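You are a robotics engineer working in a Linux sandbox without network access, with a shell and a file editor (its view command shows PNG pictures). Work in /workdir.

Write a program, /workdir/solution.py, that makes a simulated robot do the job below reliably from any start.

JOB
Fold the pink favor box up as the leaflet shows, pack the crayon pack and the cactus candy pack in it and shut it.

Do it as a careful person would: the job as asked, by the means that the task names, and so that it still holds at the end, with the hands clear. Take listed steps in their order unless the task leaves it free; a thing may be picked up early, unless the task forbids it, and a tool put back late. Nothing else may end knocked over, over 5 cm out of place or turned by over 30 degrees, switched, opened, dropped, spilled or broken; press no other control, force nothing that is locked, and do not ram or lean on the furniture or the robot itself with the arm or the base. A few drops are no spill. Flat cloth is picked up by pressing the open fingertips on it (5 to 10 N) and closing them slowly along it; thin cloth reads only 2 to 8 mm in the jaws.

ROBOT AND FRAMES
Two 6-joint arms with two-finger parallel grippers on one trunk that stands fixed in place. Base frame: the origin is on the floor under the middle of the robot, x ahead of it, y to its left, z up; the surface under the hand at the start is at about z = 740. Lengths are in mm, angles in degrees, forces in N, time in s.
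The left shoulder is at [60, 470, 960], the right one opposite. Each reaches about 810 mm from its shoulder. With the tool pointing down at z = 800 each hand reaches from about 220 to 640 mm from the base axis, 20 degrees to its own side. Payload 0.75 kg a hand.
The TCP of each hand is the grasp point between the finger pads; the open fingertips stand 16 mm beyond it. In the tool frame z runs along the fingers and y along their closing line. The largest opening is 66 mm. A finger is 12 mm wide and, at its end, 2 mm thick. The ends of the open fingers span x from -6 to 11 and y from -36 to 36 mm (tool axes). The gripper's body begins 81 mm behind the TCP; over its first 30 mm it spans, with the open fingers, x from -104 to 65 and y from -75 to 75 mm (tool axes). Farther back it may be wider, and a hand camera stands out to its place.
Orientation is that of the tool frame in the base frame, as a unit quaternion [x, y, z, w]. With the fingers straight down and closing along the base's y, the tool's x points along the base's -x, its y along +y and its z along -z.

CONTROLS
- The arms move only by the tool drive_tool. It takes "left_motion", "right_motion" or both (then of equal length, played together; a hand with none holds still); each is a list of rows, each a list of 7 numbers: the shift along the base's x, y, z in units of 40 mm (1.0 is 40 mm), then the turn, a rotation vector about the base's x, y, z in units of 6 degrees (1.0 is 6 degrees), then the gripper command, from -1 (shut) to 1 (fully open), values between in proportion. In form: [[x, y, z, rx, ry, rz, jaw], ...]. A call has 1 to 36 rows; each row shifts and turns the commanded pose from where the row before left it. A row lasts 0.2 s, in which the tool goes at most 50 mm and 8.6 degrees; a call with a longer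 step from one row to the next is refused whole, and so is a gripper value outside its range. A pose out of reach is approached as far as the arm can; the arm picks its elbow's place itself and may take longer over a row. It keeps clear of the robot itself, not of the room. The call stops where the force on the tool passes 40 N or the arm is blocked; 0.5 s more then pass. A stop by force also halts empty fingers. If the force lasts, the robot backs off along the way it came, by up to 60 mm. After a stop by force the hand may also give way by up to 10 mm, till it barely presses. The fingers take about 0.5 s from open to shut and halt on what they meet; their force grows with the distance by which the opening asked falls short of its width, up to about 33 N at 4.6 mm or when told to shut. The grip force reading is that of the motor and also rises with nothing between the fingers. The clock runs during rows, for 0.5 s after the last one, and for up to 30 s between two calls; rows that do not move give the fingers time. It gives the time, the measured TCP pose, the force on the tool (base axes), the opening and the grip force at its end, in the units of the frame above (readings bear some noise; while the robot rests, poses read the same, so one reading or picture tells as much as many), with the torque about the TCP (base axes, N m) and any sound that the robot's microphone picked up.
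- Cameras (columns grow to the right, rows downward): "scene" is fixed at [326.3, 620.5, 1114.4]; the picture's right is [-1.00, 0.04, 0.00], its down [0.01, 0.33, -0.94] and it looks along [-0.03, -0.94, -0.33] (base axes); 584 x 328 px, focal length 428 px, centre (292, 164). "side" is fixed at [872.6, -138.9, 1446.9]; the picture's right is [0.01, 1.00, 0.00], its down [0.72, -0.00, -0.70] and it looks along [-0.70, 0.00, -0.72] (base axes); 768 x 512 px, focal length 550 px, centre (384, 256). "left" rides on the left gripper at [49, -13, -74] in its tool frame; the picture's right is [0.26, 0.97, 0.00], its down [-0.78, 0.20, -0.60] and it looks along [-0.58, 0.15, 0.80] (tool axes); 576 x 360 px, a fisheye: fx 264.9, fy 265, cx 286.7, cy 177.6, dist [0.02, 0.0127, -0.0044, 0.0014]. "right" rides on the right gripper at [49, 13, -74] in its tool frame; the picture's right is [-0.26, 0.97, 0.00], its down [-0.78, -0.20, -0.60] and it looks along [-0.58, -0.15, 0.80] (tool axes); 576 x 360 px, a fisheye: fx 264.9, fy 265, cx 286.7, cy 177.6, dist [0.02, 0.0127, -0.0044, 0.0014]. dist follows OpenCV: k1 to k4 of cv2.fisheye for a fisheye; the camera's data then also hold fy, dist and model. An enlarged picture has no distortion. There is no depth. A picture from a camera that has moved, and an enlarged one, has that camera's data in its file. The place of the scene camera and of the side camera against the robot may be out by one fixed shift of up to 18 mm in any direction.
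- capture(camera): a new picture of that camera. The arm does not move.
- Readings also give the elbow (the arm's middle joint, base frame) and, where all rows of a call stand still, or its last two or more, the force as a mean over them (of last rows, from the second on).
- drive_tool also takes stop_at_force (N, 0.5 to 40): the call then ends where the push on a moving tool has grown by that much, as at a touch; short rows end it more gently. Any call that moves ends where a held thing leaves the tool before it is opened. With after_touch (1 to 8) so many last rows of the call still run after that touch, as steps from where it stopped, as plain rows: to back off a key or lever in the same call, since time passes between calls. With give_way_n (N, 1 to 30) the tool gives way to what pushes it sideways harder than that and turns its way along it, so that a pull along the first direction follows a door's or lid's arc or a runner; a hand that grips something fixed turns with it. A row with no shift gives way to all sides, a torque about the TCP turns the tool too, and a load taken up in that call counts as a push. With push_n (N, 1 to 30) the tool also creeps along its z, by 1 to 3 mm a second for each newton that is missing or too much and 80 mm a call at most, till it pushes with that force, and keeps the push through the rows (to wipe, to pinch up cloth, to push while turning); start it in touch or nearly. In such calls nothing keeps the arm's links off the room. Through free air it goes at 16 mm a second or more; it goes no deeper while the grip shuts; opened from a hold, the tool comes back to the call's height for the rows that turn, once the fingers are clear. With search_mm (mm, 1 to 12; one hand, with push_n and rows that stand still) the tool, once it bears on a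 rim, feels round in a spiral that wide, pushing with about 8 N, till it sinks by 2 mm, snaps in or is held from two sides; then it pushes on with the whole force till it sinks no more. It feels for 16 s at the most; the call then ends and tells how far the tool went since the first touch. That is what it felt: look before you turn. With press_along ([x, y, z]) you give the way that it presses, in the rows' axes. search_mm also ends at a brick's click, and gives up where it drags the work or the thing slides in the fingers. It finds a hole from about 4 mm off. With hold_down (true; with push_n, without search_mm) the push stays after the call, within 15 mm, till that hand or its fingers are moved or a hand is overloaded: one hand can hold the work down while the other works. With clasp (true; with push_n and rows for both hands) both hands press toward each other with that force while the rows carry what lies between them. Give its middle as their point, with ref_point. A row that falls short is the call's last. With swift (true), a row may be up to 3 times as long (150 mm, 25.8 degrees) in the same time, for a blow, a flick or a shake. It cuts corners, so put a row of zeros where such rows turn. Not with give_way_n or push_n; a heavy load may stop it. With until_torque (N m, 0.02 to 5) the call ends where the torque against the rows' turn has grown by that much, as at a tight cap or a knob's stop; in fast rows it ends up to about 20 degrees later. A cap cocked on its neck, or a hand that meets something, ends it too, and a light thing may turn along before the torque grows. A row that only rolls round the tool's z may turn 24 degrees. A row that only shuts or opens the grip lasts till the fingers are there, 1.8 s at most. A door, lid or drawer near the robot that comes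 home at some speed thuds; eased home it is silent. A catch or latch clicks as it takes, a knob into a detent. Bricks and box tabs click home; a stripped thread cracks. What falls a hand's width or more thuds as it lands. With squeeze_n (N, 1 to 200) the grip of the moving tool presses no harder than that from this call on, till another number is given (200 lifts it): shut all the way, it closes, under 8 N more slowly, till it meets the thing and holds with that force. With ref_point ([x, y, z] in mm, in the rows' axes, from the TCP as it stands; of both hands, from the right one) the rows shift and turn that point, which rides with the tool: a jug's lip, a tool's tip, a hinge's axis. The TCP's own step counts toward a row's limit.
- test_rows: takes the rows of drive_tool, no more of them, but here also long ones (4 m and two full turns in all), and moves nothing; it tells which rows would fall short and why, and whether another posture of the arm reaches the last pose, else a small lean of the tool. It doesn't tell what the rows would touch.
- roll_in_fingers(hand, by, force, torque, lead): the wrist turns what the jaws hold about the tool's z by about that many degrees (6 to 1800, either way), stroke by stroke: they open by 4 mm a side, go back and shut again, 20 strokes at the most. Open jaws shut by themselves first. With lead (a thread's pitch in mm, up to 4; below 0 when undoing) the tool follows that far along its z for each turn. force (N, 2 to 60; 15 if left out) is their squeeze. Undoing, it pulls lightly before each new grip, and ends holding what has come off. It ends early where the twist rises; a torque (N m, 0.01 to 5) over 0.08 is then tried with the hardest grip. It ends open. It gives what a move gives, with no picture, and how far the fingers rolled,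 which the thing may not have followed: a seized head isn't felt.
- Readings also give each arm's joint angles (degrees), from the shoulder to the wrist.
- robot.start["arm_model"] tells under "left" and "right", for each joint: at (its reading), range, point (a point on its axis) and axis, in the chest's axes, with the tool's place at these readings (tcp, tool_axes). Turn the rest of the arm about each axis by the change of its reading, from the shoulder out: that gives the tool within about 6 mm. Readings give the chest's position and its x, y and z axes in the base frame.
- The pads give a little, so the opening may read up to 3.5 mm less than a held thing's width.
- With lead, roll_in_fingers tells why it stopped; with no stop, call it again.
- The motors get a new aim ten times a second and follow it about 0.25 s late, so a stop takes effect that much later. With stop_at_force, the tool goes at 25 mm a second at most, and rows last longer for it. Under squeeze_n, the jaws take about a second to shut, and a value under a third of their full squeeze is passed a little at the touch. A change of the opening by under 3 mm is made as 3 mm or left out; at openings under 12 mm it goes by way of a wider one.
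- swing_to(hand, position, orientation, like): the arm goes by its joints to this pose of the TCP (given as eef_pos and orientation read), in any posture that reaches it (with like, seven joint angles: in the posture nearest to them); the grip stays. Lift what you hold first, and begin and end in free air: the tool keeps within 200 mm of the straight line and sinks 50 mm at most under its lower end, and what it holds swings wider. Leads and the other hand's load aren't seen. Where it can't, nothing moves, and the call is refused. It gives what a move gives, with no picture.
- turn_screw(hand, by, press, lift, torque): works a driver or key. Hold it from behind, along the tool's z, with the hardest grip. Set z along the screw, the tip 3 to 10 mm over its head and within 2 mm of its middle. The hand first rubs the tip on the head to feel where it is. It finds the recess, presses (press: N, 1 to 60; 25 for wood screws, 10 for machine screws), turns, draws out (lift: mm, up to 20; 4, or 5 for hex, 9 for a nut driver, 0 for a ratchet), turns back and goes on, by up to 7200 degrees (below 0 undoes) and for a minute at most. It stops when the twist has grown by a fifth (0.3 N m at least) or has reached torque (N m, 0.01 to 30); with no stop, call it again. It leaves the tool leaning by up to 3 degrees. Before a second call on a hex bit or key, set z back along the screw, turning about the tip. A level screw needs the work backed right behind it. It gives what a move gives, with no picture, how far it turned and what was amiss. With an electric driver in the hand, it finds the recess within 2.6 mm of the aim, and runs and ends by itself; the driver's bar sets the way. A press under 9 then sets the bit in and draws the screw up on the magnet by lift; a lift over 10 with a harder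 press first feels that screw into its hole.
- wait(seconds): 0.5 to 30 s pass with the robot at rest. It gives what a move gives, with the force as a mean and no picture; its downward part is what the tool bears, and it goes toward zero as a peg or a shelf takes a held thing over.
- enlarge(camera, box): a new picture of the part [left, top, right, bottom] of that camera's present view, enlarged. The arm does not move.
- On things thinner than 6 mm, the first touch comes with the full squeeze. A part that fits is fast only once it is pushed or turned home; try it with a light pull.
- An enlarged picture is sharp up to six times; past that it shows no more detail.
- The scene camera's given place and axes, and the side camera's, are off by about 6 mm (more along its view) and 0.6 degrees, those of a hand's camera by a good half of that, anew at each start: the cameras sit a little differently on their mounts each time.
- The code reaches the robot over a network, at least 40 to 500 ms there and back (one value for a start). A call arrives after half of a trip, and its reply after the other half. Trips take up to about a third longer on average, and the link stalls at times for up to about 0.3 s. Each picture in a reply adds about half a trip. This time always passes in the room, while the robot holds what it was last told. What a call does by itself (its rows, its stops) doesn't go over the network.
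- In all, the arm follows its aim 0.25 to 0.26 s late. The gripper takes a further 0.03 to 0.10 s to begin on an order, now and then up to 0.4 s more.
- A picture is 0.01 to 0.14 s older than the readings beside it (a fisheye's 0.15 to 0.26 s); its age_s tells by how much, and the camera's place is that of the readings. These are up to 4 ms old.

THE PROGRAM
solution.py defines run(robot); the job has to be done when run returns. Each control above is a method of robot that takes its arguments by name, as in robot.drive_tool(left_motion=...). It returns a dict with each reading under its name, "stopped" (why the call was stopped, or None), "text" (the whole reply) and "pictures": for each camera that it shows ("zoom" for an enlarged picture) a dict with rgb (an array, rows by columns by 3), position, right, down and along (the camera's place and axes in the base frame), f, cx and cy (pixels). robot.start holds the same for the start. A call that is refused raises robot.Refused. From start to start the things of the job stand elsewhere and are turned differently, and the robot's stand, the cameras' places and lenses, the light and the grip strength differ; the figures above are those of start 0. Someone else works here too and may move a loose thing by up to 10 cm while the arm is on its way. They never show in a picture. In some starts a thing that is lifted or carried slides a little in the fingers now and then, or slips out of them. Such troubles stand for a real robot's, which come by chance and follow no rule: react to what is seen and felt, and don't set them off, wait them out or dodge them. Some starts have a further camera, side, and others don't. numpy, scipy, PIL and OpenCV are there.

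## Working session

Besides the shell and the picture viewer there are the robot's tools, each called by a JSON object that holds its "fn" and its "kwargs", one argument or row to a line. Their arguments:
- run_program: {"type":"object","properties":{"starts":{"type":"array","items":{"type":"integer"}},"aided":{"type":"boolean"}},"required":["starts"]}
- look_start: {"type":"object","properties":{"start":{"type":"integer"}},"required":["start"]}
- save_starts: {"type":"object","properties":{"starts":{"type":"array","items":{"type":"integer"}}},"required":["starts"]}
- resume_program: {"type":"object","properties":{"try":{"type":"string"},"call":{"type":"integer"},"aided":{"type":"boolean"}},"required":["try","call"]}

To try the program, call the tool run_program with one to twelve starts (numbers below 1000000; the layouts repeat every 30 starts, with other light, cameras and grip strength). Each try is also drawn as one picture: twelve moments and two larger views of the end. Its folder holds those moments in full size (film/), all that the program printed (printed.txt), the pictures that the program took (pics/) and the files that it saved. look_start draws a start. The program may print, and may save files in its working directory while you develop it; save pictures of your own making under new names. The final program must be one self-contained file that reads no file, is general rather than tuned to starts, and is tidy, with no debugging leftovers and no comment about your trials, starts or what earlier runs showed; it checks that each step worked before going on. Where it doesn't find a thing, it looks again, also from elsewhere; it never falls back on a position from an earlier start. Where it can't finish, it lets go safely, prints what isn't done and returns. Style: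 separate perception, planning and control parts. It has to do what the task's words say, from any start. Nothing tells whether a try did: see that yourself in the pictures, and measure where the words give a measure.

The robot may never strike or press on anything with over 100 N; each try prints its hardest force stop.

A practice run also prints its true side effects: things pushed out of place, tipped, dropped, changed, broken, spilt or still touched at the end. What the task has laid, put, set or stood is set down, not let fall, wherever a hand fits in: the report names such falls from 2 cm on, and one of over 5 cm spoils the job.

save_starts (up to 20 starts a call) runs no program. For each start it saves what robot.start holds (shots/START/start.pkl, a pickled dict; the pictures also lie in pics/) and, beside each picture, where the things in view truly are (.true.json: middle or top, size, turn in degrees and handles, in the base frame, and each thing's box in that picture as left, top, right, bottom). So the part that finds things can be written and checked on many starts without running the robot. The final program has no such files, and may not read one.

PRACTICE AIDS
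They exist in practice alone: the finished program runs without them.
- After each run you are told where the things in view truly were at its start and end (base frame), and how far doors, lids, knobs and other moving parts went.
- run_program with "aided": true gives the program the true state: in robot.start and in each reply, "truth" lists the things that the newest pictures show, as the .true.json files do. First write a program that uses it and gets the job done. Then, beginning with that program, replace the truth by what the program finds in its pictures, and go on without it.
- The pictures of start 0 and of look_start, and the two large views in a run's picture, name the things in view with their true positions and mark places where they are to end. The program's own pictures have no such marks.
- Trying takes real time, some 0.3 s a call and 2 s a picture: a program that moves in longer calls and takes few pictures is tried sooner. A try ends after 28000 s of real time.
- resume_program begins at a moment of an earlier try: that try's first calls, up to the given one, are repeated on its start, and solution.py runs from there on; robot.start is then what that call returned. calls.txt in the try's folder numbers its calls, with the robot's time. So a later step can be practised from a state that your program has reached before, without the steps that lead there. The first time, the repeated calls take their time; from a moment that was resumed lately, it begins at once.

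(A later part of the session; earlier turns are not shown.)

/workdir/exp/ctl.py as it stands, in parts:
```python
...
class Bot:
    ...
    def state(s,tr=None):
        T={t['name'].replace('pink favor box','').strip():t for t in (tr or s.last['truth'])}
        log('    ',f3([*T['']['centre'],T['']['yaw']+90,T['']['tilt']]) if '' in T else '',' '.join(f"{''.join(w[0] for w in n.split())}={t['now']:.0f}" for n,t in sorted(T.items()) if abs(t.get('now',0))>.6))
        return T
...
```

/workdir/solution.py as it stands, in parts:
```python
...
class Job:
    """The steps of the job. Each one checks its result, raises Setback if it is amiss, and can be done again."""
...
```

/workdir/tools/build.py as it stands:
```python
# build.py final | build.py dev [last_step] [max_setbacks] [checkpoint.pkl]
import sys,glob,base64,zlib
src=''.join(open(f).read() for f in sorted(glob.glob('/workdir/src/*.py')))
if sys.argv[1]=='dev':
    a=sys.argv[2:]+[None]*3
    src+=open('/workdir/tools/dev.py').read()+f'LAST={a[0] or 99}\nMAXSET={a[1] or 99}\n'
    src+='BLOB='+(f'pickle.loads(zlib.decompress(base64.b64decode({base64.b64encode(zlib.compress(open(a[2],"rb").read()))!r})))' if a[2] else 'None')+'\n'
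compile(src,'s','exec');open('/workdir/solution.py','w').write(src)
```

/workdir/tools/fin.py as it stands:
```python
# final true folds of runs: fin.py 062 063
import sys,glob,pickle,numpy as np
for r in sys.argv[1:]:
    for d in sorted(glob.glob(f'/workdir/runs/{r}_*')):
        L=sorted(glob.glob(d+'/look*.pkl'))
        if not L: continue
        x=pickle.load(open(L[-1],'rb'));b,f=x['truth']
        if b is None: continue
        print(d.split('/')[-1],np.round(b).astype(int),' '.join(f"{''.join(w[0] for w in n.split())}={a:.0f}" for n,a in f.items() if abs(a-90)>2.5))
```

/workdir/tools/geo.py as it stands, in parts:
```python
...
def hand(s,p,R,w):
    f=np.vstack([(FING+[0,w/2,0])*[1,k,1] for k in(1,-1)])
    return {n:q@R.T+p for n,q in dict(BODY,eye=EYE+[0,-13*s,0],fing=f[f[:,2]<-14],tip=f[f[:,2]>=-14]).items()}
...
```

{"fn": "resume_program", "kwargs": {
  "try": "086_start1219",
  "call": 247,
  "aided": true
}}

```text
start 1219: the program ran to its end; ended at 763 s after 167 calls; force stops 0; side effects: none; picture: runs/088_start1219/film.png
truly, at the start (base frame, mm): pink favor box middle [346.0, -62.0, 741.0], turned -110.0 degrees; crayon pack middle [344.0, 274.0, 749.0], turned 87.0 degrees; pink favor box inside top [349.0, -63.0, 743.0], turned -110.0 degrees; cactus candy pack middle [588.0, -273.0, 750.0], turned 172.0 degrees; pink favor box right back ear middle [385.0, -193.0, 741.0], turned to 0.0 degrees (shut 90.0, open 0.0); pink favor box left front ear middle [307.0, 70.0, 741.0], turned to -0.0 degrees (shut 90.0, open 0.0); pink favor box right wall top middle [294.0, -199.0, 741.0], turned to 0.0 degrees (shut 90.0, open 0.0); pink favor box right inner wall middle [284.0, -228.0, 741.0], turned to 0.0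 degrees (shut 90.0, open 0.0); pink favor box right outer wall middle [305.0, -170.0, 741.0], turned to -0.0 degrees (shut 90.0, open 0.0); pink favor box right lid wing middle [469.0, -211.0, 741.0], turned to 0.0 degrees (shut 90.0, open 0.0); pink favor box left outer wall middle [386.0, 47.0, 741.0], turned to -0.0 degrees (shut 90.0, open 0.0); pink favor box front wall middle [267.0, -32.0, 741.0], turned to 0.0 degrees (shut 90.0, open 0.0); pink favor box left wall top middle [397.0, 76.0, 741.0], turned to 0.0 degrees (shut 90.0, open 0.0); pink favor box left inner wall middle [408.0, 104.0, 741.0], turned to 0.0 degrees (shut 90.0, open 0.0); pink favor box back wall middle [425.0, -91.0, 741.0], turned to -0.0 degrees (shut 90.0, open 0.0); pink favor box right front ear middle [230.0, -136.0, 741.0], turned to -0.0 degrees (shut 90.0, open 0.0)
truly, at the end (base frame, mm): pink favor box middle [385.0, -2.0, 741.0], turned -88.0 degrees; pink favor box inside top [389.0, -1.0, 743.0], turned -88.0 degrees; cactus candy pack middle [390.0, -32.0, 753.0], turned -178.0 degrees; pink favor box left wall top middle [381.0, 84.0, 796.0], turned to 92.7 degrees (shut 90.0, open 0.0); pink favor box right wall top middle [389.0, -87.0, 796.0], turned to 94.7 degrees (shut 90.0, open 0.0); pink favor box left outer wall middle [381.0, 87.0, 769.0], turned to 89.5 degrees (shut 90.0, open 0.0); pink favor box right outer wall middle [389.0, -90.0, 769.0], turned to 89.5 degrees (shut 90.0, open 0.0); pink favor box right front ear middle [357.0, -88.0, 768.0], turned to 89.5 degrees (shut 90.0, open 0.0); pink favor box left inner wall middle [382.0, 80.0, 769.0], turned to 86.6 degrees (shut 90.0, open 0.0); pink favor box left front ear middle [349.0, 82.0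, 768.0], turned to 89.5 degrees (shut 90.0, open 0.0); pink favor box right inner wall middle [389.0, -83.0, 769.0], turned to 84.6 degrees (shut 90.0, open 0.0); pink favor box left lid wing middle [382.0, 71.0, 775.0], turned to 103.3 degrees (shut 90.0, open 0.0); pink favor box right lid wing middle [388.0, -74.0, 775.0], turned to 103.3 degrees (shut 90.0, open 0.0); pink favor box right back ear middle [420.0, -85.0, 767.0], turned to 89.5 degrees (shut 90.0, open 0.0); pink favor box lid middle [386.0, -2.0, 794.0], turned to 91.2 degrees (shut 90.0, open 0.0); pink favor box tuck flap middle [331.0, -4.0, 768.0], turned to 88.3 degrees (shut 90.0, open 0.0)
truly, parts that move: pink favor box right back ear turns from 90 (shut) to 0 (open) degrees: 0 at the start, 0 to 103.5 on the way, 89.5 at the end; pink favor box left front ear turns from 90 (shut) to 0 (open) degrees: -0 at the start, -0 to 89.8 on the way, 89.5 at the end; pink favor box right wall top turns from 90 (shut) to 0 (open) degrees: 0 at the start, 0 to 98.5 on the way, 94.7 at the end; pink favor box right inner wall turns from 90 (shut) to 0 (open) degrees: 0 at the start, 0 to 104.8 on the way, 84.6 at the end; pink favor box right outer wall turns from 90 (shut) to 0 (open) degrees: -0 at the start, -0 to 90.8 on the way, 89.5 at the end; pink favor box right lid wing turns from 90 (shut) to 0 (open) degrees: 0 at the start, -0.6 to 172 on the way, 103.3 at the end; pink favor box left outer wall turns from 90 (shut) to 0 (open) degrees: -0 at the start, -0 to 90.3 on the way, 89.5 at the end; pink favor box front wall turns from 90 (shut) to 0 (open) degrees: 0 at the start, 0 to 89.5 on the way, 89.2 at the end
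```

```bash
cd /workdir && cp tmp/solution083.py solution.py; grep -E "press_rim|SETBACK|END|!!" runs/088_start1219/log.txt | cut -c1-120; python3 tools/fin.py 088
```

```text
#249 press_rim+3 l -12,81,58 e-2,4,-8 | F=88 B=90 lfe=90 lbe=90 lo=90 lt=95 li=86 rfe=92 rbe=104 rw=15 box=399,12,-4 cra
#250 press_rim+4 l -11,79,56 e0,2,-3 F3,-3,27 | 
#251 press_rim+6 l -23,187,115 e2,-1,0 | 
  !! {'heard': 'click, click'}
#291 press_rim+3 r -10,77,68 e0,-1,2 | 
#292 press_rim+4 r -11,79,53 e-1,1,-5 F6,-11,22 | rt=95 ri=85 box=398,9,-3
#293 press_rim+4 r -12,79,53 e-2,2,0 F0,0,24 | 
#294 press_rim+6 r 5,190,116 e2,0,1 | box=398,7,-3
END t=763 real=611 
088_start1219 [385  -2   2] lt=93 li=87 lw=103 rt=95 ri=85 rw=103
```

```bash
cd /workdir
grep -n "miss()" tools/dev.py | cut -c1-260; grep -o "cra=[^ ]*" runs/088_start1219/log.txt | tail -2; ls runs/088_start1219 | grep ck | tr '\n' ' '
python3 tools/build.py dev 9 5 runs/086_start1219/ck247.pkl && cat >> solution.py <<'E'

_pr=Job.press_rim
def _missed(job,hand):
    job.tracker.state[1]-=10*hand.side
    _pr(job,hand)
Job.press_rim=_missed
_st=Job.steps
Job.steps=lambda job:[('probe',job.press_rim,job.left),('look',job.look)]+_st(job)
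E
```

```text
52:                    o.append(f'{h[0]} {f0(inbox(a.tracker,a.pose()[0],h))} e{f0(a.miss()@R)}'+(f' F{f0(F@R)}' if np.linalg.norm(F)>20 else '')+(f' w{a.width}' if abs(a.width-a.opening)>(1.4 if a.opening<60 else 3) else ''))
cra=393,34,752,0,0
cra=390,32,752,0,0
ck254.pkl ck297.pkl ck315.pkl ck331.pkl ck387.pkl ck409.pkl 
```

{"fn": "resume_program", "kwargs": {
  "try": "086_start1219",
  "call": 247,
  "aided": true
}}

```text
start 1219: the program ran to its end; ended at 603 s after 64 calls; force stops 0; side effects: none; picture: runs/089_start1219/film.png
truly, at the start (base frame, mm): pink favor box middle [346.0, -62.0, 741.0], turned -110.0 degrees; crayon pack middle [344.0, 274.0, 749.0], turned 87.0 degrees; pink favor box inside top [349.0, -63.0, 743.0], turned -110.0 degrees; cactus candy pack middle [588.0, -273.0, 750.0], turned 172.0 degrees; pink favor box right back ear middle [385.0, -193.0, 741.0], turned to 0.0 degrees (shut 90.0, open 0.0); pink favor box left front ear middle [307.0, 70.0, 741.0], turned to -0.0 degrees (shut 90.0, open 0.0); pink favor box right wall top middle [294.0, -199.0, 741.0], turned to 0.0 degrees (shut 90.0, open 0.0); pink favor box right inner wall middle [284.0, -228.0, 741.0], turned to 0.0 degrees (shut 90.0, open 0.0); pink favor box right outer wall middle [305.0, -170.0, 741.0], turned to -0.0 degrees (shut 90.0, open 0.0); pink favor box right lid wing middle [469.0, -211.0, 741.0], turned to 0.0 degrees (shut 90.0, open 0.0); pink favor box left outer wall middle [386.0, 47.0, 741.0], turned to -0.0 degrees (shut 90.0, open 0.0); pink favor box front wall middle [267.0, -32.0, 741.0], turned to 0.0 degrees (shut 90.0, open 0.0); pink favor box left wall top middle [397.0, 76.0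, 741.0], turned to 0.0 degrees (shut 90.0, open 0.0); pink favor box left inner wall middle [408.0, 104.0, 741.0], turned to 0.0 degrees (shut 90.0, open 0.0); pink favor box back wall middle [425.0, -91.0, 741.0], turned to -0.0 degrees (shut 90.0, open 0.0); pink favor box right front ear middle [230.0, -136.0, 741.0], turned to -0.0 degrees (shut 90.0, open 0.0)
truly, at the end (base frame, mm): pink favor box middle [395.0, 8.0, 742.0], turned -93.0 degrees; crayon pack middle [509.0, 386.0, 749.0], turned 30.0 degrees; pink favor box inside top [399.0, 8.0, 743.0], turned -93.0 degrees; cactus candy pack middle [503.0, -382.0, 750.0], turned 150.0 degrees; pink favor box right lid wing middle [448.0, -92.0, 853.0], turned to 0.0 degrees (shut 90.0, open 0.0); pink favor box right wall top middle [390.0, -77.0, 796.0], turned to 95.0 degrees (shut 90.0, open 0.0); pink favor box left lid wing middle [459.0, 102.0, 853.0], turned to 0.1 degrees (shut 90.0, open 0.0); pink favor box left wall top middle [400.0, 93.0, 796.0], turned to 92.5 degrees (shut 90.0, open 0.0); pink favor box right outer wall middle [390.0, -80.0, 769.0], turned to 89.5 degrees (shut 90.0, open 0.0); pink favor box right inner wall middle [390.0, -74.0, 769.0], turned to 85.4 degrees (shut 90.0, open 0.0); pink favor box right back ear middle [422.0, -79.0, 768.0], turned to 89.5 degrees (shut 90.0, open 0.0); pink favor box right front ear middle [358.0, -75.0, 768.0], turned to 89.5 degrees (shut 90.0, open 0.0); pink favor box left outer wall middle [400.0, 96.0, 769.0], turned to 89.5 degrees (shut 90.0, open 0.0); pink favor box left front ear middle [368.0, 95.0, 768.0], turned to 89.5 degrees (shut 90.0, open 0.0); pink favor box left inner wall middle [400.0, 89.0, 769.0], turned to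 86.7 degrees (shut 90.0, open 0.0); pink favor box left back ear middle [432.0, 91.0, 768.0], turned to 89.5 degrees (shut 90.0, open 0.0)
truly, parts that move: pink favor box right back ear turns from 90 (shut) to 0 (open) degrees: 0 at the start, 0 to 103.5 on the way, 89.5 at the end; pink favor box left front ear turns from 90 (shut) to 0 (open) degrees: -0 at the start, -0 to 90 on the way, 89.5 at the end; pink favor box right wall top turns from 90 (shut) to 0 (open) degrees: 0 at the start, 0 to 98.5 on the way, 95 at the end; pink favor box right inner wall turns from 90 (shut) to 0 (open) degrees: 0 at the start, 0 to 101.5 on the way, 85.4 at the end; pink favor box right outer wall turns from 90 (shut) to 0 (open) degrees: -0 at the start, -0 to 90.7 on the way, 89.5 at the end; pink favor box right lid wing turns from 90 (shut) to 0 (open) degrees: 0 at the start, 0 to 15.1 on the way, 0 at the end; pink favor box left outer wall turns from 90 (shut) to 0 (open) degrees: -0 at the start, -0 to 90.4 on the way, 89.5 at the end; pink favor box front wall turns from 90 (shut) to 0 (open) degrees: 0 at the start, 0 to 89.3 on the way, 89.3 at the end
```

```bash
cd /workdir && cp tmp/solution083.py solution.py; grep -E "press_rim|SETBACK|END|!!" runs/089_start1219/log.txt | cut -c1-100; python3 tools/fin.py 089
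```

```text
#249 press_rim+3 l -12,81,57 e-2,3,-9 | F=88 B=90 lfe=90 lbe=90 lo=90 lt=95 li=86 rfe=92 rbe=104 rw=
#250 press_rim+4 l -23,87,29 e-12,9,-29 | box=398,18,-5
#251 press_rim+4 l -22,88,3 e-12,11,-26 | box=398,22,-5
#252 press_rim+6 l -23,187,115 e2,-1,0 | 
#257 press_rim+3 l -12,81,60 e-1,1,-6 | 
#258 press_rim+4 l -11,78,56 e0,-1,-2 F5,-4,23 | 
#259 press_rim+6 l -26,187,115 e2,-1,0 | box=398,24,-5
  !! {'heard': 'click, click'}
#298 press_rim+3 r -9,76,66 e1,-1,0 | 
#299 press_rim+4 r -22,88,31 e-12,10,-27 | box=396,15,-4
#300 press_rim+4 r -22,90,6 e-12,12,-26 | box=396,11,-3
#301 press_rim+6 r 8,190,115 e1,0,0 | 
#306 press_rim+3 r -9,78,67 e1,-1,1 | 
#307 press_rim+4 r -10,80,56 e0,0,-2 F7,-10,22 | rt=95 ri=85
#308 press_rim+6 r 2,189,115 e0,-1,0 | box=395,8,-3
END t=602 real=254 
089_start1219 [395   8  -3] l=-1 t=0 li=87 lw=0 rt=95 ri=85 rw=0
```

```bash
cd /workdir && python3 tools/build.py final && cp solution.py tmp/solution090.py && cp -r src tmp/src090; diff tmp/solution083.py solution.py | grep -c '^[<>]'; grep -nE "open\(|pickle|truth|print\(" solution.py | cut -c1-80; awk 'length>120' solution.py | wc -l
```

```text
16
1745:        print(f"Gave up, as {setbacks[-1]}. Not done: {'; '.join(step[0] fo
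0
```

{"fn": "run_program", "kwargs": {
  "starts": [2419,2415,2406,2428,2400,2402,2405,2410,2417,2418,2424,2425]
}}

```text
start 2419: the program ran to its end; ended at 744 s after 387 calls; force stops 0; side effects: none; picture: runs/090_start2419/film.png
truly, at the start (base frame, mm): pink favor box middle [346.0, -62.0, 741.0], turned -110.0 degrees; crayon pack middle [344.0, 274.0, 749.0], turned 87.0 degrees; pink favor box inside top [349.0, -63.0, 743.0], turned -110.0 degrees; cactus candy pack middle [588.0, -273.0, 750.0], turned 172.0 degrees; pink favor box left front ear middle [307.0, 70.0, 741.0], turned to -0.0 degrees (shut 90.0, open 0.0); pink favor box left wall top middle [397.0, 76.0, 741.0], turned to 0.0 degrees (shut 90.0, open 0.0); pink favor box left inner wall middle [408.0, 104.0, 741.0], turned to 0.0 degrees (shut 90.0, open 0.0); pink favor box left outer wall middle [386.0, 47.0, 741.0], turned to -0.0 degrees (shut 90.0, open 0.0); pink favor box left back ear middle [462.0, 12.0, 741.0], turned to 0.0 degrees (shut 90.0, open 0.0); pink favor box front wall middle [267.0, -32.0, 741.0], turned to 0.0 degrees (shut 90.0, open 0.0); pink favor box right back ear middle [385.0, -193.0, 741.0], turned to 0.0 degrees (shut 90.0, open 0.0); pink favor box right inner wall middle [284.0, -228.0, 741.0], turned to 0.0 degrees (shut 90.0, open 0.0); pink favor box right wall top middle [294.0, -199.0, 741.0], turned to 0.0 degrees (shut 90.0, open 0.0); pink favor box right outer wall middle [305.0, -170.0, 741.0], turned to -0.0 degrees (shut 90.0, open 0.0); pink favor box back wall middle [425.0, -91.0, 741.0], turned to -0.0 degrees (shut 90.0, open 0.0); pink favor box right lid wing middle [469.0, -211.0, 741.0], turned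 to 0.0 degrees (shut 90.0, open 0.0)
truly, at the end (base frame, mm): pink favor box middle [382.0, -5.0, 741.0], turned -89.0 degrees; crayon pack middle [380.0, 26.0, 752.0], turned 1.0 degrees; pink favor box inside top [386.0, -5.0, 743.0], turned -89.0 degrees; cactus candy pack middle [383.0, -34.0, 753.0], turned -179.0 degrees; pink favor box left wall top middle [380.0, 80.0, 796.0], turned to 92.6 degrees (shut 90.0, open 0.0); pink favor box right wall top middle [383.0, -90.0, 796.0], turned to 93.6 degrees (shut 90.0, open 0.0); pink favor box left outer wall middle [380.0, 84.0, 769.0], turned to 89.5 degrees (shut 90.0, open 0.0); pink favor box right outer wall middle [383.0, -93.0, 769.0], turned to 89.5 degrees (shut 90.0, open 0.0); pink favor box right front ear middle [351.0, -91.0, 768.0], turned to 89.5 degrees (shut 90.0, open 0.0); pink favor box left front ear middle [348.0, 80.0, 768.0], turned to 89.5 degrees (shut 90.0, open 0.0); pink favor box left inner wall middle [380.0, 77.0, 769.0], turned to 86.7 degrees (shut 90.0, open 0.0); pink favor box right inner wall middle [383.0, -86.0, 769.0], turned to 85.7 degrees (shut 90.0, open 0.0); pink favor box left lid wing middle [380.0, 68.0, 775.0], turned to 103.3 degrees (shut 90.0, open 0.0); pink favor box left back ear middle [411.0, 81.0, 767.0], turned to 89.5 degrees (shut 90.0, open 0.0); pink favor box right lid wing middle [383.0, -77.0, 775.0], turned to 103.3 degrees (shut 90.0, open 0.0); pink favor box right back ear middle [415.0, -89.0, 767.0], turned to 89.5 degrees (shut 90.0, open 0.0)
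truly, parts that move: pink favor box left front ear turns from 90 (shut) to 0 (open) degrees: -0 at the start, -27.9 to 172 on the way, 89.5 at the end; pink favor box left wall top turns from 90 (shut) to 0 (open) degrees: 0 at the start, 0 to 98.1 on the way, 92.6 at the end; pink favor box left inner wall turns from 90 (shut) to 0 (open) degrees: 0 at the start, 0 to 110.6 on the way, 86.7 at the end; pink favor box left outer wall turns from 90 (shut) to 0 (open) degrees: -0 at the start, -0 to 90.5 on the way, 89.5 at the end; pink favor box left back ear turns from 90 (shut) to 0 (open) degrees: 0 at the start, 0 to 172 on the way, 89.5 at the end; pink favor box front wall turns from 90 (shut) to 0 (open) degrees: 0 at the start, 0 to 146.9 on the way, 89.2 at the end; pink favor box right back ear turns from 90 (shut) to 0 (open) degrees: 0 at the start, 0 to 172 on the way, 89.5 at the end; pink favor box right inner wall turns from 90 (shut) to 0 (open) degrees: 0 at the start, 0 to 111.6 on the way, 85.7 at the end

start 2415: the program ran to its end; ended at 555 s after 283 calls; force stops 0; side effects: none; picture: runs/090_start2415/film.png
truly, at the start (base frame, mm): pink favor box middle [387.0, 31.0, 741.0], turned -64.0 degrees; crayon pack middle [362.0, 348.0, 749.0], turned 52.0 degrees; pink favor box inside top [391.0, 33.0, 743.0], turned -64.0 degrees; cactus candy pack middle [468.0, -226.0, 750.0], turned 151.0 degrees; pink favor box left inner wall middle [311.0, 191.0, 741.0], turned to 0.0 degrees (shut 90.0, open 0.0); pink favor box left wall top middle [324.0, 163.0, 741.0], turned to 0.0 degrees (shut 90.0, open 0.0); pink favor box left outer wall middle [337.0, 135.0, 741.0], turned to -0.0 degrees (shut 90.0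, open 0.0); pink favor box left back ear middle [414.0, 165.0, 741.0], turned to 0.0 degrees (shut 90.0, open 0.0); pink favor box right front ear middle [360.0, -104.0, 741.0], turned to -0.0 degrees (shut 90.0, open 0.0); pink favor box left front ear middle [265.0, 94.0, 741.0], turned to -0.0 degrees (shut 90.0, open 0.0); pink favor box left lid wing middle [496.0, 191.0, 741.0], turned to 0.0 degrees (shut 90.0, open 0.0); pink favor box right outer wall middle [437.0, -74.0, 741.0], turned to -0.0 degrees (shut 90.0, open 0.0); pink favor box front wall middle [312.0, -5.0, 741.0], turned to 0.0 degrees (shut 90.0, open 0.0); pink favor box right wall top middle [451.0, -102.0, 741.0], turned to 0.0 degrees (shut 90.0, open 0.0); pink favor box right inner wall middle [464.0, -129.0, 741.0], turned to 0.0 degrees (shut 90.0, open 0.0); pink favor box back wall middle [463.0, 67.0, 741.0], turned to -0.0 degrees (shut 90.0, open 0.0)
truly, at the end (base frame, mm): pink favor box middle [364.0, 68.0, 741.0], turned -105.0 degrees; crayon pack middle [486.0, 400.0, 749.0], turned 31.0 degrees; pink favor box inside top [368.0, 67.0, 743.0], turned -105.0 degrees; cactus candy pack middle [505.0, -374.0, 750.0], turned 153.0 degrees; pink favor box left wall top middle [395.0, 187.0, 788.0], turned to 49.6 degrees (shut 90.0, open 0.0); pink favor box left inner wall middle [389.0, 162.0, 800.0], turned to 59.0 degrees (shut 90.0, open 0.0); pink favor box right inner wall middle [320.0, -103.0, 742.0], turned to -0.0 degrees (shut 90.0, open 0.0); pink favor box right lid wing middle [465.0, -57.0, 826.0], turned to 20.7 degrees (shut 90.0, open 0.0); pink favor box right wall top middle [327.0, -74.0, 742.0], turned to 0.1 degrees (shut 90.0, open 0.0); pink favor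 box right back ear middle [400.0, -23.0, 777.0], turned to 103.4 degrees (shut 90.0, open 0.0); pink favor box left front ear middle [354.0, 158.0, 769.0], turned to 92.2 degrees (shut 90.0, open 0.0); pink favor box left outer wall middle [391.0, 171.0, 763.0], turned to 51.1 degrees (shut 90.0, open 0.0); pink favor box right outer wall middle [335.0, -44.0, 742.0], turned to 0.0 degrees (shut 90.0, open 0.0); pink favor box right front ear middle [311.0, -4.0, 769.0], turned to 92.4 degrees (shut 90.0, open 0.0); pink favor box left back ear middle [440.0, 134.0, 777.0], turned to 96.1 degrees (shut 90.0, open 0.0); pink favor box front wall middle [308.0, 83.0, 769.0], turned to 87.0 degrees (shut 90.0, open 0.0)
truly, parts that move: pink favor box left inner wall turns from 90 (shut) to 0 (open) degrees: 0 at the start, 0 to 110.7 on the way, 59 at the end; pink favor box left wall top turns from 90 (shut) to 0 (open) degrees: 0 at the start, 0 to 98.1 on the way, 49.6 at the end; pink favor box left outer wall turns from 90 (shut) to 0 (open) degrees: -0 at the start, -0 to 91.4 on the way, 51.1 at the end; pink favor box left back ear turns from 90 (shut) to 0 (open) degrees: 0 at the start, 0 to 172 on the way, 96.1 at the end; pink favor box right front ear turns from 90 (shut) to 0 (open) degrees: -0 at the start, -33.5 to 172 on the way, 92.4 at the end; pink favor box left front ear turns from 90 (shut) to 0 (open) degrees: -0 at the start, -33.5 to 172 on the way, 92.2 at the end; pink favor box left lid wing turns from 90 (shut) to 0 (open) degrees: 0 at the start, 0 to 0.2 on the way, 0.2 at the end; pink favor box right outer wall turns from 90 (shut) to 0 (open) degrees: -0 at the start, -0 to 5.9 on the way, 0 at the end
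Gave up, as the tabs have not clicked. Not done: roll the left wall in and lock it; roll the right wall in and lock it; pack the crayons; pack the candy; fold the lid's wings in; shut the lid; make sure that the wings are inside.

start 2406: the program ran to its end; ended at 745 s after 383 calls; force stops 0; side effects: none; picture: runs/090_start2406/film.png
truly, at the start (base frame, mm): pink favor box middle [281.0, -145.0, 741.0], turned -76.0 degrees; crayon pack middle [309.0, 192.0, 749.0], turned 128.0 degrees; pink favor box inside top [285.0, -144.0, 743.0], turned -76.0 degrees; cactus candy pack middle [394.0, -356.0, 750.0], turned -167.0 degrees; pink favor box left back ear middle [335.0, -19.0, 741.0], turned to 0.0 degrees (shut 90.0, open 0.0); pink favor box left lid wing middle [421.0, -11.0, 741.0], turned to 0.0 degrees (shut 90.0, open 0.0); pink favor box left wall top middle [246.0, -2.0, 741.0], turned to 0.0 degrees (shut 90.0, open 0.0); pink favor box left inner wall middle [239.0, 27.0, 741.0], turned to 0.0 degrees (shut 90.0, open 0.0); pink favor box left outer wall middle [254.0, -32.0, 741.0], turned to -0.0 degrees (shut 90.0, open 0.0); pink favor box right inner wall middle [323.0, -317.0, 741.0], turned to 0.0 degrees (shut 90.0, open 0.0); pink favor box back wall middle [363.0, -125.0, 741.0], turned to -0.0 degrees (shut 90.0, open 0.0); pink favor box right wall top middle [316.0, -288.0, 741.0], turned to 0.0 degrees (shut 90.0, open 0.0); pink favor box lid middle [443.0, -105.0, 741.0], turned to -0.0 degrees (shut 90.0, open 0.0); pink favor box right outer wall middle [309.0, -258.0, 741.0], turned to -0.0 degrees (shut 90.0, open 0.0); pink favor box right back ear middle [388.0, -232.0, 741.0], turned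 to 0.0 degrees (shut 90.0, open 0.0); pink favor box left front ear middle [175.0, -58.0, 741.0], turned to -0.0 degrees (shut 90.0, open 0.0)
truly, at the end (base frame, mm): pink favor box middle [386.0, 1.0, 741.0], turned -87.0 degrees; crayon pack middle [389.0, 37.0, 752.0], turned -177.0 degrees; pink favor box inside top [390.0, 1.0, 743.0], turned -87.0 degrees; cactus candy pack middle [388.0, -27.0, 753.0], turned 3.0 degrees; pink favor box right wall top middle [390.0, -84.0, 796.0], turned to 93.5 degrees (shut 90.0, open 0.0); pink favor box left wall top middle [381.0, 86.0, 796.0], turned to 92.4 degrees (shut 90.0, open 0.0); pink favor box right outer wall middle [390.0, -88.0, 769.0], turned to 89.5 degrees (shut 90.0, open 0.0); pink favor box left outer wall middle [381.0, 89.0, 769.0], turned to 89.5 degrees (shut 90.0, open 0.0); pink favor box right front ear middle [358.0, -86.0, 768.0], turned to 89.5 degrees (shut 90.0, open 0.0); pink favor box right inner wall middle [390.0, -81.0, 769.0], turned to 85.8 degrees (shut 90.0, open 0.0); pink favor box left inner wall middle [381.0, 82.0, 769.0], turned to 86.8 degrees (shut 90.0, open 0.0); pink favor box left front ear middle [349.0, 84.0, 768.0], turned to 89.5 degrees (shut 90.0, open 0.0); pink favor box left back ear middle [412.0, 87.0, 767.0], turned to 89.5 degrees (shut 90.0, open 0.0); pink favor box right lid wing middle [390.0, -72.0, 775.0], turned to 103.3 degrees (shut 90.0, open 0.0); pink favor box left lid wing middle [382.0, 73.0, 775.0], turned to 103.3 degrees (shut 90.0, open 0.0); pink favor box right back ear middle [421.0, -83.0, 767.0], turned to 89.5 degrees (shut 90.0, open 0.0)
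truly, parts that move: pink favor box left back ear turns from 90 (shut) to 0 (open) degrees: 0 at the start, 0 to 172 on the way, 89.5 at the end; pink favor box left lid wing turns from 90 (shut) to 0 (open) degrees: 0 at the start, 0 to 172 on the way, 103.3 at the end; pink favor box left wall top turns from 90 (shut) to 0 (open) degrees: 0 at the start, 0 to 98 on the way, 92.4 at the end; pink favor box left inner wall turns from 90 (shut) to 0 (open) degrees: 0 at the start, 0 to 110.4 on the way, 86.8 at the end; pink favor box left outer wall turns from 90 (shut) to 0 (open) degrees: -0 at the start, -0 to 90.5 on the way, 89.5 at the end; pink favor box right inner wall turns from 90 (shut) to 0 (open) degrees: 0 at the start, 0 to 109.1 on the way, 85.8 at the end; pink favor box back wall turns from 90 (shut) to 0 (open) degrees: -0 at the start, -0 to 97.4 on the way, 91.2 at the end; pink favor box right wall top turns from 90 (shut) to 0 (open) degrees: 0 at the start, 0 to 98.6 on the way, 93.5 at the end

start 2428: the program ran to its end; ended at 729 s after 454 calls; force stops 0; side effects: none; picture: runs/090_start2428/film.png
truly, at the start (base frame, mm): pink favor box middle [382.0, 2.0, 741.0], turned -117.0 degrees; crayon pack middle [587.0, 220.0, 749.0], turned -23.0 degrees; pink favor box inside top [385.0, 0.0, 743.0], turned -117.0 degrees; cactus candy pack middle [356.0, -297.0, 750.0], turned 163.0 degrees; pink favor box right wall top middle [315.0, -129.0, 741.0], turned to 0.0 degrees (shut 90.0, open 0.0); pink favor box right outer wall middle [329.0, -101.0, 741.0], turned to -0.0 degrees (shut 90.0, open 0.0); pink favor box right inner wall middle [301.0, -156.0, 741.0], turned to 0.0 degrees (shut 90.0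, open 0.0); pink favor box right back ear middle [405.0, -133.0, 741.0], turned to 0.0 degrees (shut 90.0, open 0.0); pink favor box right front ear middle [258.0, -58.0, 741.0], turned to -0.0 degrees (shut 90.0, open 0.0); pink favor box back wall middle [457.0, -36.0, 741.0], turned to -0.0 degrees (shut 90.0, open 0.0); pink favor box right lid wing middle [487.0, -161.0, 741.0], turned to 0.0 degrees (shut 90.0, open 0.0); pink favor box front wall middle [307.0, 40.0, 741.0], turned to 0.0 degrees (shut 90.0, open 0.0); pink favor box left front ear middle [358.0, 137.0, 741.0], turned to -0.0 degrees (shut 90.0, open 0.0); pink favor box lid middle [530.0, -74.0, 741.0], turned to -0.0 degrees (shut 90.0, open 0.0); pink favor box left outer wall middle [435.0, 105.0, 741.0], turned to -0.0 degrees (shut 90.0, open 0.0); pink favor box left wall top middle [449.0, 133.0, 741.0], turned to 0.0 degrees (shut 90.0, open 0.0)
truly, at the end (base frame, mm): pink favor box middle [382.0, 2.0, 741.0], turned -86.0 degrees; crayon pack middle [379.0, 36.0, 752.0], turned 5.0 degrees; pink favor box inside top [386.0, 2.0, 743.0], turned -86.0 degrees; cactus candy pack middle [384.0, -28.0, 753.0], turned -177.0 degrees; pink favor box left wall top middle [376.0, 87.0, 796.0], turned to 92.1 degrees (shut 90.0, open 0.0); pink favor box right wall top middle [388.0, -83.0, 796.0], turned to 93.7 degrees (shut 90.0, open 0.0); pink favor box left outer wall middle [376.0, 90.0, 769.0], turned to 89.5 degrees (shut 90.0, open 0.0); pink favor box right outer wall middle [389.0, -86.0, 769.0], turned to 89.5 degrees (shut 90.0, open 0.0); pink favor box right front ear middle [356.0, -85.0, 768.0], turned to 89.5 degrees (shut 90.0, open 0.0); pink favor box left inner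 wall middle [376.0, 83.0, 769.0], turned to 87.1 degrees (shut 90.0, open 0.0); pink favor box right inner wall middle [388.0, -79.0, 769.0], turned to 85.6 degrees (shut 90.0, open 0.0); pink favor box left back ear middle [407.0, 89.0, 767.0], turned to 89.5 degrees (shut 90.0, open 0.0); pink favor box left front ear middle [344.0, 84.0, 768.0], turned to 89.5 degrees (shut 90.0, open 0.0); pink favor box left lid wing middle [377.0, 74.0, 775.0], turned to 103.3 degrees (shut 90.0, open 0.0); pink favor box right lid wing middle [388.0, -70.0, 775.0], turned to 103.3 degrees (shut 90.0, open 0.0); pink favor box right back ear middle [419.0, -81.0, 767.0], turned to 89.5 degrees (shut 90.0, open 0.0)
truly, parts that move: pink favor box right wall top turns from 90 (shut) to 0 (open) degrees: 0 at the start, 0 to 98.6 on the way, 93.7 at the end; pink favor box right outer wall turns from 90 (shut) to 0 (open) degrees: -0 at the start, -0 to 90.8 on the way, 89.5 at the end; pink favor box right inner wall turns from 90 (shut) to 0 (open) degrees: 0 at the start, 0 to 111.2 on the way, 85.6 at the end; pink favor box right back ear turns from 90 (shut) to 0 (open) degrees: 0 at the start, 0 to 172 on the way, 89.5 at the end; pink favor box right front ear turns from 90 (shut) to 0 (open) degrees: -0 at the start, -27.9 to 172 on the way, 89.5 at the end; pink favor box back wall turns from 90 (shut) to 0 (open) degrees: -0 at the start, -0 to 96.7 on the way, 91.3 at the end; pink favor box right lid wing turns from 90 (shut) to 0 (open) degrees: 0 at the start, 0 to 172 on the way, 103.3 at the end; pink favor box front wall turns from 90 (shut) to 0 (open) degrees: 0 at the start, 0 to 146.7 on the way, 89.2 at the end

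start 2400: the program ran to its end; ended at 747 s after 383 calls; force stops 0; side effects: none; picture: runs/090_start2400/film.png
truly, at the start (base frame, mm): pink favor box middle [247.0, -71.0, 741.0], turned -92.0 degrees; crayon pack middle [419.0, 97.0, 749.0], turned 40.0 degrees; pink favor box inside top [251.0, -72.0, 743.0], turned -92.0 degrees; cactus candy pack middle [391.0, -376.0, 750.0], turned -105.0 degrees; pink favor box right lid wing middle [411.0, -174.0, 741.0], turned to 0.0 degrees (shut 90.0, open 0.0); pink favor box right back ear middle [326.0, -184.0, 741.0], turned to 0.0 degrees (shut 90.0, open 0.0); pink favor box right inner wall middle [241.0, -248.0, 741.0], turned to 0.0 degrees (shut 90.0, open 0.0); pink favor box right wall top middle [242.0, -218.0, 741.0], turned to 0.0 degrees (shut 90.0, open 0.0); pink favor box right outer wall middle [243.0, -187.0, 741.0], turned to -0.0 degrees (shut 90.0, open 0.0); pink favor box left back ear middle [333.0, 36.0, 741.0], turned to 0.0 degrees (shut 90.0, open 0.0); pink favor box left outer wall middle [250.0, 45.0, 741.0], turned to -0.0 degrees (shut 90.0, open 0.0); pink favor box left wall top middle [251.0, 75.0, 741.0], turned to 0.0 degrees (shut 90.0, open 0.0); pink favor box back wall middle [331.0, -74.0, 741.0], turned to -0.0 degrees (shut 90.0, open 0.0); favor box leaflet middle [664.0, -147.0, 873.0], turned -99.0 degrees; pink favor box left inner wall middle [252.0, 106.0, 741.0], turned to 0.0 degrees (shut 90.0, open 0.0); pink favor box lid middle [413.0, -77.0, 741.0], turned to -0.0 degrees (shut 90.0, open 0.0)
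truly, at the end (base frame, mm): pink favor box middle [376.0, -3.0, 741.0], turned -89.0 degrees; crayon pack middle [378.0, 31.0, 752.0], turned 1.0 degrees; pink favor box inside top [380.0, -3.0, 743.0], turned -89.0 degrees; cactus candy pack middle [378.0, -34.0, 753.0], turned 1.0 degrees; pink favor box left wall top middle [375.0, 82.0, 796.0], turned to 92.1 degrees (shut 90.0, open 0.0); pink favor box right wall top middle [377.0, -88.0, 796.0], turned to 93.5 degrees (shut 90.0, open 0.0); pink favor box left outer wall middle [375.0, 86.0, 769.0], turned to 89.5 degrees (shut 90.0, open 0.0); pink favor box right outer wall middle [377.0, -91.0, 769.0], turned to 89.5 degrees (shut 90.0, open 0.0); pink favor box right front ear middle [345.0, -88.0, 768.0], turned to 89.5 degrees (shut 90.0, open 0.0); pink favor box left front ear middle [343.0, 82.0, 768.0], turned to 89.5 degrees (shut 90.0, open 0.0); pink favor box left inner wall middle [375.0, 78.0, 769.0], turned to 87.1 degrees (shut 90.0, open 0.0); pink favor box right inner wall middle [377.0, -84.0, 769.0], turned to 85.7 degrees (shut 90.0, open 0.0); pink favor box left lid wing middle [375.0, 69.0, 775.0], turned to 103.3 degrees (shut 90.0, open 0.0); pink favor box left back ear middle [406.0, 83.0, 767.0], turned to 89.5 degrees (shut 90.0, open 0.0); pink favor box right lid wing middle [377.0, -75.0, 775.0], turned to 103.3 degrees (shut 90.0, open 0.0); pink favor box right back ear middle [408.0, -88.0, 767.0], turned to 89.5 degrees (shut 90.0, open 0.0)
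truly, parts that move: pink favor box right lid wing turns from 90 (shut) to 0 (open) degrees: 0 at the start, 0 to 172 on the way, 103.3 at the end; pink favor box right back ear turns from 90 (shut) to 0 (open) degrees: 0 at the start, 0 to 172 on the way, 89.5 at the end; pink favor box right inner wall turns from 90 (shut) to 0 (open) degrees: 0 at the start, 0 to 108.5 on the way, 85.7 at the end; pink favor box right wall top turns from 90 (shut) to 0 (open) degrees: 0 at the start, 0 to 98.4 on the way, 93.5 at the end; pink favor box right outer wall turns from 90 (shut) to 0 (open) degrees: -0 at the start, -0 to 90.7 on the way, 89.5 at the end; pink favor box left back ear turns from 90 (shut) to 0 (open) degrees: 0 at the start, 0 to 172 on the way, 89.5 at the end; pink favor box left outer wall turns from 90 (shut) to 0 (open) degrees: -0 at the start, -0 to 90.5 on the way, 89.5 at the end; pink favor box left wall top turns from 90 (shut) to 0 (open) degrees: 0 at the start, 0 to 98 on the way, 92.1 at the end

start 2402: the program ran to its end; ended at 650 s after 427 calls; force stops 0; side effects: none; picture: runs/090_start2402/film.png
truly, at the start (base frame, mm): pink favor box middle [374.0, -34.0, 741.0], turned -56.0 degrees; crayon pack middle [342.0, 319.0, 749.0], turned 99.0 degrees; pink favor box inside top [377.0, -32.0, 743.0], turned -56.0 degrees; cactus candy pack middle [313.0, -283.0, 750.0], turned 107.0 degrees; pink favor box left back ear middle [382.0, 103.0, 741.0], turned to 0.0 degrees (shut 90.0, open 0.0); pink favor box left lid wing middle [459.0, 140.0, 741.0], turned to 0.0 degrees (shut 90.0, open 0.0); pink favor box left wall top middle [292.0, 88.0, 741.0], turned to 0.0 degrees (shut 90.0, open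 0.0); pink favor box left outer wall middle [310.0, 62.0, 741.0], turned to -0.0 degrees (shut 90.0, open 0.0); pink favor box left inner wall middle [275.0, 113.0, 741.0], turned to 0.0 degrees (shut 90.0, open 0.0); pink favor box back wall middle [444.0, 13.0, 741.0], turned to -0.0 degrees (shut 90.0, open 0.0); pink favor box lid middle [512.0, 58.0, 741.0], turned to -0.0 degrees (shut 90.0, open 0.0); pink favor box tuck flap middle [578.0, 102.0, 741.0], turned to -0.0 degrees (shut 90.0, open 0.0); pink favor box left front ear middle [244.0, 11.0, 741.0], turned to -0.0 degrees (shut 90.0, open 0.0); pink favor box front wall middle [305.0, -81.0, 741.0], turned to 0.0 degrees (shut 90.0, open 0.0); pink favor box right lid wing middle [567.0, -21.0, 741.0], turned to 0.0 degrees (shut 90.0, open 0.0); pink favor box right front ear middle [367.0, -171.0, 741.0], turned to -0.0 degrees (shut 90.0, open 0.0)
truly, at the end (base frame, mm): pink favor box middle [385.0, 4.0, 741.0], turned -88.0 degrees; crayon pack middle [387.0, 39.0, 752.0], turned 0.0 degrees; pink favor box inside top [389.0, 4.0, 743.0], turned -88.0 degrees; cactus candy pack middle [384.0, -24.0, 753.0], turned -179.0 degrees; pink favor box left wall top middle [382.0, 89.0, 796.0], turned to 92.5 degrees (shut 90.0, open 0.0); pink favor box right wall top middle [389.0, -81.0, 796.0], turned to 93.5 degrees (shut 90.0, open 0.0); pink favor box left outer wall middle [382.0, 92.0, 769.0], turned to 89.5 degrees (shut 90.0, open 0.0); pink favor box right outer wall middle [389.0, -85.0, 769.0], turned to 89.5 degrees (shut 90.0, open 0.0); pink favor box left inner wall middle [382.0, 85.0, 769.0], turned to 86.8 degrees (shut 90.0, open 0.0); pink favor box left front ear middle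 [350.0, 88.0, 768.0], turned to 89.5 degrees (shut 90.0, open 0.0); pink favor box right front ear middle [357.0, -83.0, 768.0], turned to 89.5 degrees (shut 90.0, open 0.0); pink favor box left back ear middle [413.0, 90.0, 767.0], turned to 89.5 degrees (shut 90.0, open 0.0); pink favor box left lid wing middle [382.0, 76.0, 775.0], turned to 103.3 degrees (shut 90.0, open 0.0); pink favor box right inner wall middle [388.0, -78.0, 769.0], turned to 85.8 degrees (shut 90.0, open 0.0); pink favor box right lid wing middle [388.0, -69.0, 775.0], turned to 103.3 degrees (shut 90.0, open 0.0); pink favor box right back ear middle [420.0, -80.0, 767.0], turned to 89.5 degrees (shut 90.0, open 0.0)
truly, parts that move: pink favor box left back ear turns from 90 (shut) to 0 (open) degrees: 0 at the start, 0 to 172 on the way, 89.5 at the end; pink favor box left lid wing turns from 90 (shut) to 0 (open) degrees: 0 at the start, 0 to 172 on the way, 103.3 at the end; pink favor box left wall top turns from 90 (shut) to 0 (open) degrees: 0 at the start, 0 to 98 on the way, 92.5 at the end; pink favor box left outer wall turns from 90 (shut) to 0 (open) degrees: -0 at the start, -0 to 90.6 on the way, 89.5 at the end; pink favor box left inner wall turns from 90 (shut) to 0 (open) degrees: 0 at the start, 0 to 110.4 on the way, 86.8 at the end; pink favor box back wall turns from 90 (shut) to 0 (open) degrees: -0 at the start, -0 to 95.7 on the way, 91.4 at the end; pink favor box lid turns from 90 (shut) to 0 (open) degrees: -0 at the start, -2.8 to 91.2 on the way, 91.2 at the end; pink favor box tuck flap turns from 90 (shut) to 0 (open) degrees: -0 at the start, -0 to 116.5 on the way, 88.3 at the end

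start 2405: the program ran to its end; ended at 722 s after 398 calls; force stops 0; side effects: none; picture: runs/090_start2405/film.png
truly, at the start (base frame, mm): pink favor box middle [315.0, -23.0, 741.0], turned -70.0 degrees; crayon pack middle [329.0, 336.0, 749.0], turned 74.0 degrees; pink favor box inside top [319.0, -21.0, 743.0], turned -70.0 degrees; cactus candy pack middle [297.0, -321.0, 750.0], turned 70.0 degrees; pink favor box left back ear middle [355.0, 109.0, 741.0], turned to 0.0 degrees (shut 90.0, open 0.0); pink favor box left wall top middle [265.0, 115.0, 741.0], turned to 0.0 degrees (shut 90.0, open 0.0); pink favor box left outer wall middle [275.0, 86.0, 741.0], turned to -0.0 degrees (shut 90.0, open 0.0); pink favor box left inner wall middle [254.0, 144.0, 741.0], turned to 0.0 degrees (shut 90.0, open 0.0); pink favor box left lid wing middle [439.0, 126.0, 741.0], turned to 0.0 degrees (shut 90.0, open 0.0); pink favor box back wall middle [394.0, 6.0, 741.0], turned to -0.0 degrees (shut 90.0, open 0.0); pink favor box right inner wall middle [376.0, -189.0, 741.0], turned to 0.0 degrees (shut 90.0, open 0.0); pink favor box left front ear middle [200.0, 52.0, 741.0], turned to -0.0 degrees (shut 90.0, open 0.0); pink favor box right wall top middle [366.0, -161.0, 741.0], turned to 0.0 degrees (shut 90.0, open 0.0); pink favor box lid middle [471.0, 35.0, 741.0], turned to -0.0 degrees (shut 90.0, open 0.0); pink favor box right outer wall middle [355.0, -132.0, 741.0], turned to -0.0 degrees (shut 90.0, open 0.0); pink favor box right back ear middle [430.0, -97.0, 741.0], turned to 0.0 degrees (shut 90.0, open 0.0)
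truly, at the end (base frame, mm): pink favor box middle [378.0, 0.0, 741.0], turned -91.0 degrees; crayon pack middle [379.0, 34.0, 752.0], turned -1.0 degrees; pink favor box inside top [382.0, 0.0, 743.0], turned -91.0 degrees; cactus candy pack middle [376.0, -29.0, 753.0], turned -1.0 degrees; pink favor box right wall top middle [377.0, -85.0, 796.0], turned to 93.6 degrees (shut 90.0, open 0.0); pink favor box left wall top middle [380.0, 86.0, 796.0], turned to 92.4 degrees (shut 90.0, open 0.0); pink favor box right outer wall middle [377.0, -88.0, 769.0], turned to 89.5 degrees (shut 90.0, open 0.0); pink favor box left outer wall middle [380.0, 89.0, 769.0], turned to 89.5 degrees (shut 90.0, open 0.0); pink favor box right front ear middle [345.0, -84.0, 768.0], turned to 89.5 degrees (shut 90.0, open 0.0); pink favor box right inner wall middle [377.0, -81.0, 769.0], turned to 85.6 degrees (shut 90.0, open 0.0); pink favor box left front ear middle [348.0, 86.0, 768.0], turned to 89.5 degrees (shut 90.0, open 0.0); pink favor box left inner wall middle [380.0, 82.0, 769.0], turned to 86.9 degrees (shut 90.0, open 0.0); pink favor box right lid wing middle [377.0, -72.0, 775.0], turned to 103.3 degrees (shut 90.0, open 0.0); pink favor box right back ear middle [408.0, -85.0, 767.0], turned to 89.5 degrees (shut 90.0, open 0.0); pink favor box left lid wing middle [379.0, 73.0, 775.0], turned to 103.3 degrees (shut 90.0, open 0.0); pink favor box left back ear middle [411.0, 85.0, 767.0], turned to 89.5 degrees (shut 90.0, open 0.0)
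truly, parts that move: pink favor box left back ear turns from 90 (shut) to 0 (open) degrees: 0 at the start, 0 to 172 on the way, 89.5 at the end; pink favor box left wall top turns from 90 (shut) to 0 (open) degrees: 0 at the start, 0 to 98.5 on the way, 92.4 at the end; pink favor box left outer wall turns from 90 (shut) to 0 (open) degrees: -0 at the start, -0 to 90.5 on the way, 89.5 at the end; pink favor box left inner wall turns from 90 (shut) to 0 (open) degrees: 0 at the start, 0 to 109.3 on the way, 86.9 at the end; pink favor box left lid wing turns from 90 (shut) to 0 (open) degrees: 0 at the start, 0 to 172 on the way, 103.3 at the end; pink favor box back wall turns from 90 (shut) to 0 (open) degrees: -0 at the start, -0 to 95.8 on the way, 91.2 at the end; pink favor box right inner wall turns from 90 (shut) to 0 (open) degrees: 0 at the start, 0 to 110.5 on the way, 85.6 at the end; pink favor box left front ear turns from 90 (shut) to 0 (open) degrees: -0 at the start, -33.8 to 172 on the way, 89.5 at the end

start 2410: the program ran to its end; ended at 626 s after 381 calls; force stops 0; side effects: none; picture: runs/090_start2410/film.png
truly, at the start (base frame, mm): pink favor box middle [332.0, -176.0, 741.0], turned -100.0 degrees; crayon pack middle [406.0, 276.0, 749.0], turned -173.0 degrees; pink favor box inside top [336.0, -177.0, 743.0], turned -100.0 degrees; cactus candy pack middle [527.0, -366.0, 750.0], turned 71.0 degrees; pink favor box left inner wall middle [364.0, -2.0, 741.0], turned to 0.0 degrees (shut 90.0, open 0.0); pink favor box left wall top middle [358.0, -32.0, 741.0], turned to 0.0 degrees (shut 90.0, open 0.0); pink favor box left outer wall middle [353.0, -62.0, 741.0], turned to -0.0 degrees (shut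 90.0, open 0.0); pink favor box left front ear middle [270.0, -54.0, 741.0], turned to -0.0 degrees (shut 90.0, open 0.0); pink favor box left back ear middle [433.0, -83.0, 741.0], turned to 0.0 degrees (shut 90.0, open 0.0); pink favor box right back ear middle [394.0, -299.0, 741.0], turned to 0.0 degrees (shut 90.0, open 0.0); pink favor box right inner wall middle [300.0, -351.0, 741.0], turned to 0.0 degrees (shut 90.0, open 0.0); pink favor box right wall top middle [306.0, -321.0, 741.0], turned to 0.0 degrees (shut 90.0, open 0.0); pink favor box right outer wall middle [311.0, -291.0, 741.0], turned to -0.0 degrees (shut 90.0, open 0.0); pink favor box right lid wing middle [480.0, -302.0, 741.0], turned to 0.0 degrees (shut 90.0, open 0.0); pink favor box left lid wing middle [514.0, -111.0, 741.0], turned to 0.0 degrees (shut 90.0, open 0.0); pink favor box front wall middle [250.0, -161.0, 741.0], turned to 0.0 degrees (shut 90.0, open 0.0)
truly, at the end (base frame, mm): pink favor box middle [372.0, -6.0, 741.0], turned -91.0 degrees; crayon pack middle [377.0, 26.0, 752.0], turned 179.0 degrees; pink favor box inside top [376.0, -6.0, 743.0], turned -91.0 degrees; cactus candy pack middle [373.0, -37.0, 753.0], turned 178.0 degrees; pink favor box left wall top middle [373.0, 79.0, 796.0], turned to 92.2 degrees (shut 90.0, open 0.0); pink favor box right wall top middle [371.0, -92.0, 796.0], turned to 93.5 degrees (shut 90.0, open 0.0); pink favor box left outer wall middle [373.0, 82.0, 769.0], turned to 89.5 degrees (shut 90.0, open 0.0); pink favor box right outer wall middle [371.0, -95.0, 769.0], turned to 89.5 degrees (shut 90.0, open 0.0); pink favor box left front ear middle [341.0, 79.0, 768.0], turned to 89.5 degrees (shut 90.0, open 0.0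); pink favor box left inner wall middle [373.0, 75.0, 769.0], turned to 87.1 degrees (shut 90.0, open 0.0); pink favor box right front ear middle [339.0, -91.0, 768.0], turned to 89.5 degrees (shut 90.0, open 0.0); pink favor box right inner wall middle [371.0, -88.0, 769.0], turned to 85.8 degrees (shut 90.0, open 0.0); pink favor box left lid wing middle [373.0, 66.0, 775.0], turned to 103.3 degrees (shut 90.0, open 0.0); pink favor box left back ear middle [405.0, 78.0, 767.0], turned to 89.5 degrees (shut 90.0, open 0.0); pink favor box right lid wing middle [371.0, -79.0, 775.0], turned to 103.3 degrees (shut 90.0, open 0.0); pink favor box right back ear middle [402.0, -92.0, 767.0], turned to 89.5 degrees (shut 90.0, open 0.0)
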